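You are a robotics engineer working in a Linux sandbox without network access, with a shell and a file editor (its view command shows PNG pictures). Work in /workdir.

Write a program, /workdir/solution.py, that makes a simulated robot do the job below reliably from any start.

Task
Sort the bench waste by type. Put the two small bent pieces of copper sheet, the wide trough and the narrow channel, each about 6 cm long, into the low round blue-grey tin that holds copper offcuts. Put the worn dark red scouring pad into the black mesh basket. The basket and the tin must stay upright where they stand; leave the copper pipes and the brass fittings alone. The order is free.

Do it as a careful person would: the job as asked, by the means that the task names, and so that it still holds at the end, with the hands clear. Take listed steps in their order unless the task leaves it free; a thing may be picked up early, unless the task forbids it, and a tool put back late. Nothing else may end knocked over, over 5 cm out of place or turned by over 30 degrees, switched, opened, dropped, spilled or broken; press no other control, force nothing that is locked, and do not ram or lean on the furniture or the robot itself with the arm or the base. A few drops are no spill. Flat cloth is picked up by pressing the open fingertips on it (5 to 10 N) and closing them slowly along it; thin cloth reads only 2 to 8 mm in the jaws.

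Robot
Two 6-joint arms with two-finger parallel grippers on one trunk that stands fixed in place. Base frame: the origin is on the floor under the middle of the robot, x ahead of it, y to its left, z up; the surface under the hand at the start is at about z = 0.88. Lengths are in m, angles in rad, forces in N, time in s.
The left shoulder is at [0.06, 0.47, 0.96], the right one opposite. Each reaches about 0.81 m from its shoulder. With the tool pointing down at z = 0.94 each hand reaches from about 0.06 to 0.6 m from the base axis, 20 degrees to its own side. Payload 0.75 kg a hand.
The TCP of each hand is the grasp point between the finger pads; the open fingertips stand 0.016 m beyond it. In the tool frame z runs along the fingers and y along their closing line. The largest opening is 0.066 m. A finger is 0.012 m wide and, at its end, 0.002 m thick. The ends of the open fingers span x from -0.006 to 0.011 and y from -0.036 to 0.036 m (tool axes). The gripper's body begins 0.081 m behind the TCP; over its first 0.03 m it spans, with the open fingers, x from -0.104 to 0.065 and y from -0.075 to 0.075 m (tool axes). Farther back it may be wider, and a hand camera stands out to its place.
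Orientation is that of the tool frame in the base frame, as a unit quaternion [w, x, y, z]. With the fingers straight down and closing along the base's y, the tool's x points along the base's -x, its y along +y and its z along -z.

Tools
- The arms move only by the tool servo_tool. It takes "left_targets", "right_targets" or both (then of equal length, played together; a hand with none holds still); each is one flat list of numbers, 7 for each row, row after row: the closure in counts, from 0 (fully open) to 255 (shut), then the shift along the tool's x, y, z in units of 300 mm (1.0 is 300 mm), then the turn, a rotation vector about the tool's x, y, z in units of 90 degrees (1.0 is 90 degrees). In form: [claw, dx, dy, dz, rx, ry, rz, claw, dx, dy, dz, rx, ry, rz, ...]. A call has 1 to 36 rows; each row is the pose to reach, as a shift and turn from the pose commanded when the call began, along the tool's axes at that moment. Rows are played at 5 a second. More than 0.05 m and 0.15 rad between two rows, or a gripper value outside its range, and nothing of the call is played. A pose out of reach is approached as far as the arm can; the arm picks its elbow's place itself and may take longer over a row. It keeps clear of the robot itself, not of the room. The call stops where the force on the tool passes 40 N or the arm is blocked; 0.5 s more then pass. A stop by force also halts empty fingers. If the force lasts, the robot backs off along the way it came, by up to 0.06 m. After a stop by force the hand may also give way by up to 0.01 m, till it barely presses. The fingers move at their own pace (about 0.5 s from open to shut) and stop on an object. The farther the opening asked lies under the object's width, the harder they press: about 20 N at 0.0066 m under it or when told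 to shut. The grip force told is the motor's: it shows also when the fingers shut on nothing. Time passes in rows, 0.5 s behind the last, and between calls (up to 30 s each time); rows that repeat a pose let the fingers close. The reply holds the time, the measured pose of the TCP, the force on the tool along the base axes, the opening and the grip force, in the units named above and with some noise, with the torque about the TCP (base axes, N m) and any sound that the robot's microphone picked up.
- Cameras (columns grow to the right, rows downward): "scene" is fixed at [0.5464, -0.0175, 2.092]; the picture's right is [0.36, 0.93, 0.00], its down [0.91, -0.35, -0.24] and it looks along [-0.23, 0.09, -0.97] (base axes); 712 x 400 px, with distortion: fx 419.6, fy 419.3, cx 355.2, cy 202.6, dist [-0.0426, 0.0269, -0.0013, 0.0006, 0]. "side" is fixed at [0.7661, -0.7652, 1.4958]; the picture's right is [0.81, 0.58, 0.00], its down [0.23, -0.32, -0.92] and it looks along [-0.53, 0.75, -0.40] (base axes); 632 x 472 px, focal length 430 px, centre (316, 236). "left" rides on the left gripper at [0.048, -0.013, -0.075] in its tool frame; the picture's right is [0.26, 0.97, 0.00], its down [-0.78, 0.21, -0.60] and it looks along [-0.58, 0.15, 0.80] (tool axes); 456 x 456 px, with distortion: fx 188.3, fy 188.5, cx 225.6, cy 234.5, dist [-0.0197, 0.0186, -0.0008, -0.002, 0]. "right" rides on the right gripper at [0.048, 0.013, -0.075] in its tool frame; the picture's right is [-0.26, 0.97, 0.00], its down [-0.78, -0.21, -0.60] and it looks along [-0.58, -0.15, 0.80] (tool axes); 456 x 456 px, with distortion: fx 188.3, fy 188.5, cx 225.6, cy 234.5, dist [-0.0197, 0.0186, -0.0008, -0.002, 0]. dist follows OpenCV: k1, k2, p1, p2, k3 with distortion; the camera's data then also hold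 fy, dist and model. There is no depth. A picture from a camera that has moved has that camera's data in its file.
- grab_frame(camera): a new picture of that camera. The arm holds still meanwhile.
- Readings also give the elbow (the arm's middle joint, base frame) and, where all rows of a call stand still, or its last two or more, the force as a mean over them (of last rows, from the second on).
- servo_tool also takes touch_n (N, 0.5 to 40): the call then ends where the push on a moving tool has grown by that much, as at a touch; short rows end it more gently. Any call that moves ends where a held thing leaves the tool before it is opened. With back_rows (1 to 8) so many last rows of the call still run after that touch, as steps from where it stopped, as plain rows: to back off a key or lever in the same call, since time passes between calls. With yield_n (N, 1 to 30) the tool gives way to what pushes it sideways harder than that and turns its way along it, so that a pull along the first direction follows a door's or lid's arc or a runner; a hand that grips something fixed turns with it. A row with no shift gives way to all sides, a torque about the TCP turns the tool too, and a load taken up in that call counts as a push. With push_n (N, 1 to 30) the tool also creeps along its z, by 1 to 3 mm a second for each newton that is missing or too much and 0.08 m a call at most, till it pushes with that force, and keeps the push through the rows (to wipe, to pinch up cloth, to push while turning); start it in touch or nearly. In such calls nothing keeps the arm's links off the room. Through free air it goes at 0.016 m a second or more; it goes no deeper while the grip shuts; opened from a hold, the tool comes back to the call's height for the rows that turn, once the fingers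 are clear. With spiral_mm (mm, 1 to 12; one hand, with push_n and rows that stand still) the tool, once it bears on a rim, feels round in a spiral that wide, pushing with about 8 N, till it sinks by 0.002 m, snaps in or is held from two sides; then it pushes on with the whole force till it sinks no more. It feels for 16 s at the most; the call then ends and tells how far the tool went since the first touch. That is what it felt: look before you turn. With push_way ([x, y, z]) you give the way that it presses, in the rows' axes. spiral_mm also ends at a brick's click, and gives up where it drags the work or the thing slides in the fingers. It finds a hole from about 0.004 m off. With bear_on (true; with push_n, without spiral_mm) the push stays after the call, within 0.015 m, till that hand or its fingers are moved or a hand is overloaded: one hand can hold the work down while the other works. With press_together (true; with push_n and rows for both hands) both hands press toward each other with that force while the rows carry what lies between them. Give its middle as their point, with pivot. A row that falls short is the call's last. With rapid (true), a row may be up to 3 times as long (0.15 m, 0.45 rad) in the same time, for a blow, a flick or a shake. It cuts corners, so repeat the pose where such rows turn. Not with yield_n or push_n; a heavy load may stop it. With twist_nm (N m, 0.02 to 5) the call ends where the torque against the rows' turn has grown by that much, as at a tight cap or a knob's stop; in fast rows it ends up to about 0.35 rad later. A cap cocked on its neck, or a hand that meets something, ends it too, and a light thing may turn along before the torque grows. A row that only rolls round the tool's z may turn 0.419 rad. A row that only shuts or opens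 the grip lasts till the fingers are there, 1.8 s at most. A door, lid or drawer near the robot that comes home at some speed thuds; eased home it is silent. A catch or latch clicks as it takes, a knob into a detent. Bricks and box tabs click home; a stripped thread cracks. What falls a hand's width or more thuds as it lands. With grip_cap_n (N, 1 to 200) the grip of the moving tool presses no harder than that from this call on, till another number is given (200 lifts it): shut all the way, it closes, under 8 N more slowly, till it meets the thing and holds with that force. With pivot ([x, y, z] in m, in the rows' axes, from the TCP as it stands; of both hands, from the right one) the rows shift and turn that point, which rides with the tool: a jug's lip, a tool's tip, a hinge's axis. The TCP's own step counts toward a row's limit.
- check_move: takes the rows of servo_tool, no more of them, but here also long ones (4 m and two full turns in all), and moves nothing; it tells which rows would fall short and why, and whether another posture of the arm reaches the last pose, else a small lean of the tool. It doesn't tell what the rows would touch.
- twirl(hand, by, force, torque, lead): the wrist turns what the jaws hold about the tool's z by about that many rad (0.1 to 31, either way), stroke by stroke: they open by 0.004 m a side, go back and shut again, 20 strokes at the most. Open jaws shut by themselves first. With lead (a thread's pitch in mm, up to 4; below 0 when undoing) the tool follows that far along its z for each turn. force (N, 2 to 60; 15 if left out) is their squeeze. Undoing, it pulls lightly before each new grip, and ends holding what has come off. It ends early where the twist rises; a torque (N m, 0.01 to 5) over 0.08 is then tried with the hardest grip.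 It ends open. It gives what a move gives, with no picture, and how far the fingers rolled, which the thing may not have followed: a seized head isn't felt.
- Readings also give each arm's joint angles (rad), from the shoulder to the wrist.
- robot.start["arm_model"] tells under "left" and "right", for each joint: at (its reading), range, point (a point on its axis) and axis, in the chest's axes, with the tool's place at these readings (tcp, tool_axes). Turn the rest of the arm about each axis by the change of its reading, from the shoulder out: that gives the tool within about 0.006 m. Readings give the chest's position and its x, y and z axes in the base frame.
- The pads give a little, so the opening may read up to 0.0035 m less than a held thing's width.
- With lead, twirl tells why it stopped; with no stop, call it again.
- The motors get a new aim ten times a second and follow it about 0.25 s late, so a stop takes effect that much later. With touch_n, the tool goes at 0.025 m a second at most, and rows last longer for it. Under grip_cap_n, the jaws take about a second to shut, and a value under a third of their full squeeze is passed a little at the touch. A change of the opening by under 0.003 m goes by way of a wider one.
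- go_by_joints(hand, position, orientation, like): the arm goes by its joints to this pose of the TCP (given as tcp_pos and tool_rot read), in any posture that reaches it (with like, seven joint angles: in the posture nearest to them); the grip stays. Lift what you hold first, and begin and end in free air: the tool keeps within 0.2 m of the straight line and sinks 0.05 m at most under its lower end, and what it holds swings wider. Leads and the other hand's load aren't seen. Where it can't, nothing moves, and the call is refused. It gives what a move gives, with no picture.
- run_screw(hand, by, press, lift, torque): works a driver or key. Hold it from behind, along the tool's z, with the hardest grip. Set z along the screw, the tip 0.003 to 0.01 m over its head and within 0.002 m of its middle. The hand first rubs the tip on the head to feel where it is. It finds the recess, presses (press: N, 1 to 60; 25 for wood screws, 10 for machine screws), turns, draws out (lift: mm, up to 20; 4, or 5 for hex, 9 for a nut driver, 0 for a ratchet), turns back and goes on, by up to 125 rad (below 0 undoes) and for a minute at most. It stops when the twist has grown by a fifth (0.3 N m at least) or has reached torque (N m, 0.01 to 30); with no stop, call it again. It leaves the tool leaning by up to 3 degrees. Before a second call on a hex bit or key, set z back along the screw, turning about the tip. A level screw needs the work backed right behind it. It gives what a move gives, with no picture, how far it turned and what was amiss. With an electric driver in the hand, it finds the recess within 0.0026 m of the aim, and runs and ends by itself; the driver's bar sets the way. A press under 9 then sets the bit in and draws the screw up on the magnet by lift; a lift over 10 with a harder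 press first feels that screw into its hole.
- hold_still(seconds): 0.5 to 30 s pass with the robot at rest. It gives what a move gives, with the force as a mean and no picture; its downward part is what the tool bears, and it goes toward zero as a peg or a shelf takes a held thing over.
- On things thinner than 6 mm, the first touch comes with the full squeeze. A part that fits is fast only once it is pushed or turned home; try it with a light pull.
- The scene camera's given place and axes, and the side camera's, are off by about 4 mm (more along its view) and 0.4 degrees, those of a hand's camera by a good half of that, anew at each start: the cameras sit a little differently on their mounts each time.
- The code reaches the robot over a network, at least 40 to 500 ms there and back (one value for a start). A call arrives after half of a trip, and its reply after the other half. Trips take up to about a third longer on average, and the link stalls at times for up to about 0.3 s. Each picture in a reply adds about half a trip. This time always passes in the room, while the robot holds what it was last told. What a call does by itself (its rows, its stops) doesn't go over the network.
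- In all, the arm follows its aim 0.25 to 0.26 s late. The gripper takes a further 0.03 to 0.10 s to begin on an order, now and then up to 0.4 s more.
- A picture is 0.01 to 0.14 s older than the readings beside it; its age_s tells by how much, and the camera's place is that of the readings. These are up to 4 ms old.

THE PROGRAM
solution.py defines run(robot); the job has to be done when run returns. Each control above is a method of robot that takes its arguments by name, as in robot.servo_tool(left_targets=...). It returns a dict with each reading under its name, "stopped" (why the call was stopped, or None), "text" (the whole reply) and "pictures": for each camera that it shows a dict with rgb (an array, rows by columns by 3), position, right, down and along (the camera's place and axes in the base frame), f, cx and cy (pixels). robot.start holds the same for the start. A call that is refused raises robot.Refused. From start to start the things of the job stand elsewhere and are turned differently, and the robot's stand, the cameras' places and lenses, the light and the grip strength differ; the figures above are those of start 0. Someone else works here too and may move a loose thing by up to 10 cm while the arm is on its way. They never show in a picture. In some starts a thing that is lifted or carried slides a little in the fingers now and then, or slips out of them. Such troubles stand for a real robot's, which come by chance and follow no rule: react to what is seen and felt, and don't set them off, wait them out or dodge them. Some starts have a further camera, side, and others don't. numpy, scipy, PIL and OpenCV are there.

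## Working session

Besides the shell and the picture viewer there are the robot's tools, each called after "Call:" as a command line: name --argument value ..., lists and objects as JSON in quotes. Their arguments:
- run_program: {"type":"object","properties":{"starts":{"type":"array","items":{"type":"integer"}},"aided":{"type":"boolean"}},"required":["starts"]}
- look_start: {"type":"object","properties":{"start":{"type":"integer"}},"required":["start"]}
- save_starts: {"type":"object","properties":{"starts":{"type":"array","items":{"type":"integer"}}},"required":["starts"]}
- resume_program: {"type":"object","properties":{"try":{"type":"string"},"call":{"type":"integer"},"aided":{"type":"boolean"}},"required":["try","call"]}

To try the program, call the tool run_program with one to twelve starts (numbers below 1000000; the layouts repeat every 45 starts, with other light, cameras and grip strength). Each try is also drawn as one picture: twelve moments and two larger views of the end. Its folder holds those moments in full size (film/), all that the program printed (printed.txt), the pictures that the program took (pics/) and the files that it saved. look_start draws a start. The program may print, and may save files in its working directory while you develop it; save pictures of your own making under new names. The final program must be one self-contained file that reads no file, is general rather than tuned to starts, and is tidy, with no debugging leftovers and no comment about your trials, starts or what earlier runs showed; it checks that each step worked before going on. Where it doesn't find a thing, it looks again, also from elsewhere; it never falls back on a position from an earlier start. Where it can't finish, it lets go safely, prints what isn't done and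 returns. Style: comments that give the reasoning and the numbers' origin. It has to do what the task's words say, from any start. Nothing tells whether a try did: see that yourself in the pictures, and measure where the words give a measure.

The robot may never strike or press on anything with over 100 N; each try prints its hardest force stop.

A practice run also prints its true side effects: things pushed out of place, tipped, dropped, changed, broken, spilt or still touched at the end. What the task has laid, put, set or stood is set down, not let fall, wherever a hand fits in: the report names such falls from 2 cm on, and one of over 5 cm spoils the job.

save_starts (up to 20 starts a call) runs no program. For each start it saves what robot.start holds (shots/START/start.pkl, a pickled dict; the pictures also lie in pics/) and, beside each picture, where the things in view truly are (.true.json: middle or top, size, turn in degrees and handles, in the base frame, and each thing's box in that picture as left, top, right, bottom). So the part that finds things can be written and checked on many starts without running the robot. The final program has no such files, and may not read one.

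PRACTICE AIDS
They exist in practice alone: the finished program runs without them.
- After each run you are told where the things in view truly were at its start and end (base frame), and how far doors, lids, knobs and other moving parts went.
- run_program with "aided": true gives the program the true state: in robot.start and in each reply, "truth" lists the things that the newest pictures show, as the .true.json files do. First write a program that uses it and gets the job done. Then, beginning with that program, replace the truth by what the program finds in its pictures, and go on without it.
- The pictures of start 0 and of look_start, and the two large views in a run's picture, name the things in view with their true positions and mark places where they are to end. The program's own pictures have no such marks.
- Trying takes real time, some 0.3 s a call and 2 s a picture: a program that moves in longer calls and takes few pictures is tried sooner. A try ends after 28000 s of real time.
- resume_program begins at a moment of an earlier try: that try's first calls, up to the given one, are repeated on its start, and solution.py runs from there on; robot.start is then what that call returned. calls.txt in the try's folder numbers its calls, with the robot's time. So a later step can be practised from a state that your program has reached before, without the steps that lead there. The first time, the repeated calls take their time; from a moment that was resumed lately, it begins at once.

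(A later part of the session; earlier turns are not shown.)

```bash
cd /workdir; sed -n 900,1369p dev/main.py; sed -n '1449,1460p' solution.py
```

```text
            aims.append(q + lead)
            before = q
        aims = subdivide(self.hand, aims, 0.042)
        for first in range(0, len(aims), 24):  # 24 rows of 0.1 rad stay short of half a turn
            part = aims[first:first + 24]
            self.send(part, [opening] * len(part), press)
        # Rows are relative, so the aim is reckoned from the readings and no error piles up.
        self.aim = self.q + np.where(abs(self.q - start) > 0.015, lead,
                                     np.clip(self.aim - self.q, down, up))

    def go(self, knots, **how):
        """Follows through free air, where a stop by force is a joint's friction: it goes on."""
        for _ in range(3):
            try:
                return self.follow(knots, **how)
            except Stopped as stop:
                if "force" not in str(stop):
                    raise
            while len(knots) > 1 and effort(self.q, knots[1]) < effort(knots[0], knots[1]):
                knots = knots[1:]
        self.follow(knots, **how)

    def lift_to(self, height):
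        if self.tip[2] < height - 0.015:
            self.go([raised(self.hand, self.q, height - self.tip[2])], step=0.02)

    def land(self, lowest):
        """Dips by 4 mm at a time till the fingertips stall or are down to that height.

        The force reading is too full of friction to tell a light touch. A joint can stick for
        one dip and then jump, so a stall must last for two.
        """
        aims, heights = [self.aim], [self.tip[2]]
        for count in range(int(np.ceil((self.tip[2] - lowest) / 0.004)) + 3):
            if heights[-1] < lowest + 0.002:
                return
            aims.append(raised(self.hand, aims[-1], -0.004))
            self.send(aims[-1:], [self.opening])
            heights.append(self.tip[2])
            if count > 1 and heights[-3] - heights[-1] < 0.0015:
                return self.send([aims[-3]], [self.opening])  # takes the pressure off again

    def ease_up(self, height):
        """Rises by a few millimetres, feeling for the aim at which the shoulder breaks free."""
        goal, aim = self.tip[2] + height, self.aim.copy()
        aim[1] = self.q[1] + self.leads(self.q)[0][1]
        for shortfall in np.arange(0.008, -0.016, -0.002):
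            self.send([raised(self.hand, aim, -shortfall)], [self.opening])
            if self.tip[2] > goal:
                return

    def jaws(self, opening, rows=1):
        """Opens or shuts in so many steps. Shutting on a thing that shifts can stop the call."""
        for _ in range(3):
            try:
                openings = [*np.linspace(self.gap, opening, rows + 1)[1:], opening]
                return self.send([self.aim] * len(openings), openings)
            except Stopped:
                rows = 1
        raise Setback("the jaws do not move")

    def scoop(self):
        """Shuts the jaws on a flat piece while 5 N hold the fingertips down on the bench.

        The channel's walls flare toward the bench, and it squirts out unless it is held at their
        very foot. But the hand leans a few degrees, so it lands on one finger, and that rises as
        the jaws shut. They pause just short of the channel, for only then does the push go deeper.
        """
        openings = [*np.linspace(self.gap, 0.022, 5)[1:], *[0.022] * 4, 0.015, 0.008, 0, 0]
        try:
            self.send([self.aim] * len(openings), openings, press=5)
        except Stopped:
            self.jaws(0.0)
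        self.aim = self.q.copy()

    def bunch(self, side):
        """Pins the pad with 7 N under one finger while the one on that side sweeps it up.

        The hand shifts by half the jaws' travel, so that the pinning finger stands still.
        """
        openings = np.clip(np.linspace(1.4, -0.15, 20), 0, 1) * FULL_GAP
        tip, tool = tip_at(self.hand, self.aim), tool_pose(self.hand, self.aim)[1]
        closed = FULL_GAP - np.maximum(openings, SIZES["pad"][2])
        tips = tip - side * closed[:, None] / 2 * tool[:, 1]
        try:
            self.send(posture(self.hand, tips, tool), openings, press=7)
        except Stopped:
            self.jaws(0.0)
        self.aim = self.q.copy()


# --------------------------------------------------------------------------------- the job

SURE, LIKELY = 0.62, 0.35  # from overhead the things score 0.7 to 0.9, pipes and tools under 0.55
HOVER, LOW_HOVER = 0.085, 0.035
ENDWISE_GAP = 0.042  # halfway between the trough's width and its length
ROUNDS = 30  # three things, each with a slide and a grip, five times over


class Job:
    def __init__(self, robot):
        self.robot = robot
        self.arms = {hand: Arm(robot, hand) for hand in SHOULDERS}
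        self.room = None
        self.pieces_in_tin = 0
        self.piece_lifted = False  # since the last survey
        self.pad_in_basket = False
        self.other_copper = 0.0  # overhead map of pipes and the like, once the pieces are known
        self.ruled_out = []      # places where a closer look found nothing of the job
        self.tried = []          # postures in which a hand has come down
        self.misses = 0          # grips since a thing was last delivered
        self.turns = dict.fromkeys(SIZES, 0)

    def picture(self, camera):
        return self.robot.grab_frame(camera=camera)["pictures"][camera]

    def watch_basket(self):
        """The basket is the one thing the arms could knock over, and someone may move it."""
        moved = False
        for _ in range(5):
            basket, _ = find_basket(self.picture("scene"), self.room.basket)
            if apart(basket, self.room.basket) < 0.012:
                break
            self.room.basket, moved = basket, True
            self.robot.hold_still(seconds=1.0)  # it may still be on its way
        if moved:
            raise Setback("the basket has been moved")

    def travel(self, arm, goal, opening=None, load=None):
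        """Goes by a clear route, with a look at the basket before each stretch that passes it."""
        gap = max(arm.gap, opening or 0)
        route = plan_route(self.room, arm.hand, arm.q, goal, gap, load)
        path = np.array(subdivide(arm.hand, [arm.q, *route], 0.025 if load == "pad" else 0.035))
        near = apart(np.array(links(arm.hand, path)[:3]), self.room.basket).min(0) < 0.3
        stretches = 1 + len(path) // 14 if near.any() else 1
        for part in np.array_split(np.arange(len(path)), stretches):
            if near[part].any() and len(path) > 4:
                self.watch_basket()
            arm.go(list(path[part]), step=0.04, opening=opening)

    def park(self, arm):
        if effort(arm.q, parked(arm.hand)) > 0.1:
            arm.lift_to(BENCH + 0.07)
            self.travel(arm, parked(arm.hand), opening=0.03)

    def pictures(self):
        """The overhead picture, then others for as long as something is missing."""
        yield self.picture("scene")
        if "side" in self.robot.start["pictures"]:
            yield self.picture("side")
        for hand, arm in self.arms.items():
            for outward in (-0.4, -0.9):  # parked, the hands are above everything
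                arm.go([parked(hand, outward)])
                picture = arm.look()
                arm.go([parked(hand)])
                yield picture

    def survey(self):
        """Finds basket and tin, and the things that still lie on the bench."""
        room = None
        for picture in self.pictures():
            room = room or Room(picture, self.tried)
            if room.basket is None:
                basket, score = find_basket(picture)
                room.basket = basket if score > 0.35 else None
            if room.tin is None:
                tin, score = find_tin(picture)
                room.tin = tin if score > 0.55 else None
            if room.basket is None or room.tin is None:
                continue
            if self.piece_lifted and room.tin_differs(self.room):
                self.pieces_in_tin += 1
            self.piece_lifted = False
            if self.spot(room, picture):
                break
        if room.basket is None or room.tin is None:
            raise Setback("the basket or the tin cannot be found")
        self.room = room

    def spot(self, room, picture):
        """Adds the things in this picture to the room; tells whether all are accounted for."""
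        overhead = picture is room.picture
        view = whole_bench(picture, BENCH + 0.006)
        in_basket = apart(view.points, room.basket) < BASKET_FOOT
        self.pad_in_basket |= bool((view.red * in_basket).sum() * view.step ** 2 > 0.0015)
        reach = np.min([apart(view.points, shoulder) for shoulder in SHOULDERS.values()], 0)
        allowed = (view.seen & ~in_basket & (apart(view.points, room.tin) > TIN_RADIUS + 0.005)
                   & (room.at(room.inland, view.points) > 0) & (reach < 0.8))
        for place in self.ruled_out:
            allowed &= apart(view.points, place) > 0.03
        if overhead:  # so a piece that has slipped shows even among the pipes
            view.copper *= 1 - self.other_copper
            view.foreign *= 1 - self.other_copper
        pieces = view.pieces(allowed, view.foreign)
        mapped = np.any(self.other_copper)
        if overhead and not mapped and pieces[1].score > SURE:
            aside = np.all([piece.beyond(view.points) > 0.01 for piece in pieces], 0)
            self.other_copper = np.float32(view.blur(view.copper, 0.002) > 0.12) * aside

        complete = True
        for names, found, missing in ((["pad"], view.pads(allowed), 1 - self.pad_in_basket),
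                                      (PIECES, pieces, 2 - self.pieces_in_tin)):
            known = [thing for thing in room.things if thing.name in names]
            for thing in found:
                new = overhead or all(apart(thing.centre, other.centre) > 0.06 for other in known)
                needed = (LIKELY if overhead and len(known) < missing else SURE)
                if new and len(known) < len(names) and thing.score > needed:
                    known.append(thing)
                    # The other cameras look aslant, so what they find counts as unconfirmed,
                    # whereas copper that was not on the map can only be a piece.
                    trust = 1.0 if mapped and thing.name in PIECES else thing.score
                    room.things.append(replace(thing, score=trust if overhead else LIKELY))
            complete &= len(known) >= missing
        return complete

    def sight(self, picture, thing):
        """The thing as the hand's camera has it, which is what counts for the fingers."""
        pad = thing.name == "pad"
        view = View(picture, thing.centre + SIZES[thing.name][2] / 2 * UP, 0.16, 0.0015)
        # Seen aslant a pipe can pass for a piece, so one that has moved far is sought from above.
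        allowed = ((apart(view.points, thing.centre) < (0.12 if pad else 0.04)) & view.seen
                   & (apart(view.points, self.room.tin) > TIN_RADIUS))
        matches = view.pads(allowed) if pad else view.pieces(allowed, view.copper)
        # Of two pieces side by side, whose scores differ by 0.1 or so, it keeps to the nearer.
        matches.sort(key=lambda match: 4 * apart(match.centre, thing.centre) - match.score)
        for match in matches[:1]:
            # From close by the pieces score over 0.7 and a coil of pipe up to 0.6.
            if match.score > (0.45 if thing.score > SURE or pad else 0.66):
                return replace(match, score=max(match.score, thing.score),
                               neighbours=None if pad else view.neighbours(match),
                               upside_down=thing.upside_down)
        if thing.score < SURE:
            self.ruled_out.append(thing.centre)
        raise Setback(f"no {thing.name} where it was seen")

    def close_look(self, picture, arm, thing, touch):
        """From just above, the view is so flat that it tells left from right best."""
        if thing.name == "pad":
            behind_outer_finger = arm.tip + arm.tool @ [0.05, touch.side * FULL_GAP / 2, 0]
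            seen = near_corner(picture, thing, behind_outer_finger)
        else:
            seen = self.sight(picture, thing)
        shift, across = seen.centre - thing.centre, arm.tool[:, 1] * [1, 1, 0]
        if np.linalg.norm(shift) > MOVED:
            return seen
        return replace(thing, centre=thing.centre + (shift + (shift @ across) * across) / 2)

    def come_down(self, thing, touch):
        """Closes in on a thing by sight, planning anew at each look, and lands the fingertips."""
        arm, surveyed, low = self.arms[touch.hand], thing, False
        for _ in range(6):
            self.travel(arm, raised(arm.hand, touch.q, LOW_HOVER) if low
                        else overlooking(arm.hand, touch.q, HOVER), opening=max(touch.gap, 0.045))
            picture = arm.look()
            earlier = touch
            try:
                seen = (self.close_look(picture, arm, thing, touch) if low
                        else self.sight(picture, thing))
                touch = plan_touch(self.room.as_seen(surveyed, seen), seen, earlier)
                if np.isinf(touch.cost):
                    raise Setback(f"the {thing.name} lies out of reach")
            except Setback:
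                self.tried.append(earlier.q)
                raise
            thing, error = seen, apart(seen.centre, thing.centre)
            settled = effort(touch.q, earlier.q) < 0.2 and error < MOVED
            # A fingertip cannot miss the pad's top, so sliding it needs no close look.
            if settled and (low or (thing.name == "pad" and touch.way is not None)):
                break
            low = settled
        else:
            raise Setback(f"the {thing.name} cannot be made out")
        self.tried.append(touch.q)
        self.land(arm, touch, 0.028)
        if thing.name in PIECES and touch.way is None:
            # A stretched arm sags up to 0.01 m more than it reads. If the bench is met early, the
            # camera was that much lower, and the piece is nearer than it seemed.
            tip = tip_at(arm.hand, touch.q)
            sightline = np.asarray(picture["position"]) - thing.centre
            shift = sightline * (arm.tip[2] - tip[2]) / sightline[2]
            corrected = posture(arm.hand, tip + shift, tool_pose(arm.hand, touch.q)[1])
            if np.hypot(*shift[:2]) > 0.006 and np.isfinite(corrected).all():
                touch = replace(touch, q=corrected)
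                self.land(arm, touch, 0.02)
        return arm, thing, touch

    @staticmethod
    def land(arm, touch, height):
        """The bench is known to 5 mm and the arm arrives within 7 mm; the rest is felt."""
        arm.go([raised(arm.hand, touch.q, height), raised(arm.hand, touch.q, 0.013)],
               step=0.012, opening=touch.gap)
        arm.land(tip_at(arm.hand, touch.q)[2] - 0.012)

    @staticmethod
    def grip_piece(arm):
        """Shuts the jaws on a piece that lies between the fingertips.

        Held across its width, the trough rolls out of the jaws. Lifted a little, one finger
        passes over its flat side and the upturned side is pinched, which holds.
        """
        arm.scoop()
        for _ in range(2):
            if 0.02 < arm.gap < ENDWISE_GAP:
                arm.jaws(arm.gap + 0.008)
                arm.ease_up(0.002)
                arm.jaws(0.0, rows=4)

    def carry(self, arm, thing, touch):
        pad = thing.name == "pad"
        self.misses += 1
        if pad:
            arm.bunch(touch.side)
        else:
            self.grip_piece(arm)
        for attempt in range(4):
            try:
                arm.lift_to(BENCH + (0.11 if pad else 0.075))
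                # Bunched, the pad reads 4 to 8 mm. With less it hangs by its edge alone, which
                # is risked only on every third try.
                loose = pad and attempt == 0 and arm.gap < 0.0035 and self.misses % 3
                if loose or not arm.holds():
                    break
                if pad:
                    self.put_in_basket(arm)
                else:
                    self.piece_lifted = True
                    self.put_in_tin(arm, np.arcsin(-tool_pose(arm.hand, touch.q)[1][2, 0]))
                self.misses = 0
                return
            except Setback as setback:
                print(f"Carrying the {thing.name}: {setback}.")
        self.put_back(arm, thing, touch)
        raise Setback(f"the {thing.name} was not delivered")

    def put_back(self, arm, thing, touch):
        """In case something is in the jaws after all, they open only back down at the bench.

        Should the basket have been moved too near the place of the grip, the waist turns aside.
        """
        over, down = (0.11, 0.022) if thing.name == "pad" else (HOVER, 0.013)
        aside = np.linspace(-0.4, 0.4, 9)
        places = touch.q + aside[:, None] * np.eye(6)[0]
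        for _ in range(3):
            strain = self.room.strain(arm.hand, places, touch.gap)
            q = places[np.argmin(np.maximum(strain, 2) + 0.1 * abs(aside))]
            try:
                self.travel(arm, raised(arm.hand, q, over), load=thing.name)
                arm.go([raised(arm.hand, q, down)], step=0.015)
                break
            except Setback as setback:
                print(f"Putting the {thing.name} back: {setback}.")
        arm.jaws(touch.gap, rows=2)

    def over_tin(self, arm):
        """Brings the hand upright over the tin; gives the hand's picture and the tool's axes."""
        room, hand = self.room, arm.hand
        for _ in range(4):
            tools = tool_axes(bearing(hand, room.tin) + np.radians(np.arange(-150, 151, 30)), 0.0)
            # 0.015 m past the middle, the fingers hide less of the rim from the camera.
            tips = room.tin + (TIN_TOP - BENCH + 0.045) * UP - 0.015 * tools[..., 0]
            q = posture(hand, tips, tools)
            cost = room.strain(hand, q, 0.02) + 0.1 * np.nan_to_num(effort(q, arm.q))
            if cost.min() > 1.5:
                raise Setback("the tin is out of reach")
            self.travel(arm, q[np.argmin(cost)], load="piece")
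            picture = arm.look()
            tin, score = tin_below(picture, room.tin, arm.tip)
            if score < 0.45:
                break
            room.tin, error = tin, apart(tin, room.tin)
            if error < MOVED:
                return picture, tools[np.argmin(cost)]
        raise Setback("the tin is not where it was")

    def put_in_tin(self, arm, tilt):
        """Only upright do the fingers fit in; a piece gripped with a tilt now slopes that much."""
        picture, tool = self.over_tin(arm)
        held, aside = in_hand(picture, arm.tip, arm.tool)
        pinched, endwise = arm.gap < 0.004, arm.gap > ENDWISE_GAP
        if pinched and not held:
            raise Setback("it has slipped out")
        slope = 0.0 if endwise else np.sin(tilt)
        # Pinched by its side, the trough reaches 0.01 m under the fingertips, and to one side.
        hang = SIZES["trough"][0] / 2 * abs(slope) + (0.01 if pinched else 0.002)
        goal = self.room.tin - pinched * np.clip(0.9 * aside, -0.012, 0.012) * tool[:, 1]
        # A sloping piece settles toward its upper end, which is not to come to rest on the rim.
        goal -= 0.01 * slope * tool[:, 0]
        # Round a piece's ends, the fingers' sloping backs jam from 0.015 m under the rim.
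        goal[2] = TIN_TOP - 0.005 if endwise else OFFCUT_TOP + 0.003 + hang
        # From 0.015 m above that it feels its way, since the other piece may lie there.
        heights = np.append(np.arange(arm.tip[2] - goal[2] - 0.005, 0.02, -0.012), 0.015)
        try:
            arm.go(list(posture(arm.hand, goal + heights[:, None] * UP, tool)), step=0.012)
            arm.land(goal[2])
        except Stopped:
            if arm.tip[2] > TIN_TOP + hang:
                raise
        arm.jaws(arm.gap + (0.006 if endwise else 0.012), rows=2)
        if endwise:  # left wide, they might take the tin along
            arm.jaws(ENDWISE_GAP)
            if arm.gap > ENDWISE_GAP + 0.005:
                raise Setback("it has not come out of the jaws")
        arm.go(list(posture(arm.hand, arm.tip + np.array([[0.02], [0.04], [0.07]]) * UP, arm.tool)),
               step=0.015)

    def put_in_basket(self, arm):
        descent = plan_descent(self.room, arm.hand)
        self.travel(arm, descent[0], load="pad")
        self.watch_basket()
        try:
            arm.go(list(descent[1:]), step=0.02)
            arm.jaws(0.025, rows=2)
        finally:
            arm.go(list(descent[np.argmin(effort(descent, arm.q))::-1]), step=0.03)

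    def advance(self):
        """Moves the first thing that can be moved; tells whether there was one.

        After four turns a thing lets the others go first.
        """
        for thing in sorted(self.room.things, key=lambda thing: self.turns[thing.name] // 4):
            self.turns[thing.name] += 1
            # A trough that has fallen upside down is a low roof, which the fingers ride over
            # unless they take it by its ends. After two misses, every other try allows for that.
            thing.upside_down = thing.name == "trough" and self.misses > 0 and self.misses % 2 == 0
            self.room.focus(thing)
            touch = plan_touch(self.room, thing)
            if np.isfinite(touch.cost):
                arm, thing, touch = self.come_down(thing, touch)
                if touch.way is None:
                    self.carry(arm, thing, touch)
                else:
                    arm.follow(list(touch.way[1:] + arm.q - touch.q), step=0.006, press=2)
                return True
            if thing.score < SURE:  # a doubtful find must not end the search for the real thing
                self.ruled_out.append(thing.centre)
                return True
        return False

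    def work(self):
        # The open fingers may start astride the basket's rim, so they first go straight up.
        for arm in self.arms.values():
            arm.go([posture(arm.hand, arm.tip + 0.045 * UP, arm.tool), parked(arm.hand)])
        for rounds_left in range(ROUNDS, -1, -1):
            try:
                for arm in self.arms.values():
                    self.park(arm)
                self.survey()
                if not rounds_left or not self.advance():
                    return
            except Setback as setback:
                print(f"Looking again: {setback}.")

    def report(self):
        lying = [thing.name for thing in self.room.things] if self.room else []
        undone = [f"the {name} still lies on the bench" for name in lying]
        if not self.pad_in_basket and "pad" not in lying:
            undone.append("the pad is seen neither in the basket nor on the bench")
        if self.pieces_in_tin + sum(name in PIECES for name in lying) < len(PIECES):
            undone.append("a copper piece is seen neither in the tin nor on the bench")
        print("Not done: " + "; ".join(undone) + "." if undone else "All sorted.")


def run(robot):
    job = Job(robot)
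    try:
        job.work()
    except Setback as setback:
        print(f"Giving up: {setback}.")
    job.report()
def run(robot):
    t = _time.time()
    try: _run(_Spy(robot))
    except Exception: _say(_tb.format_exc()); raise
    _say('real %.0f cpu %.0f' % (_time.time() - t, _time.process_time()))
```

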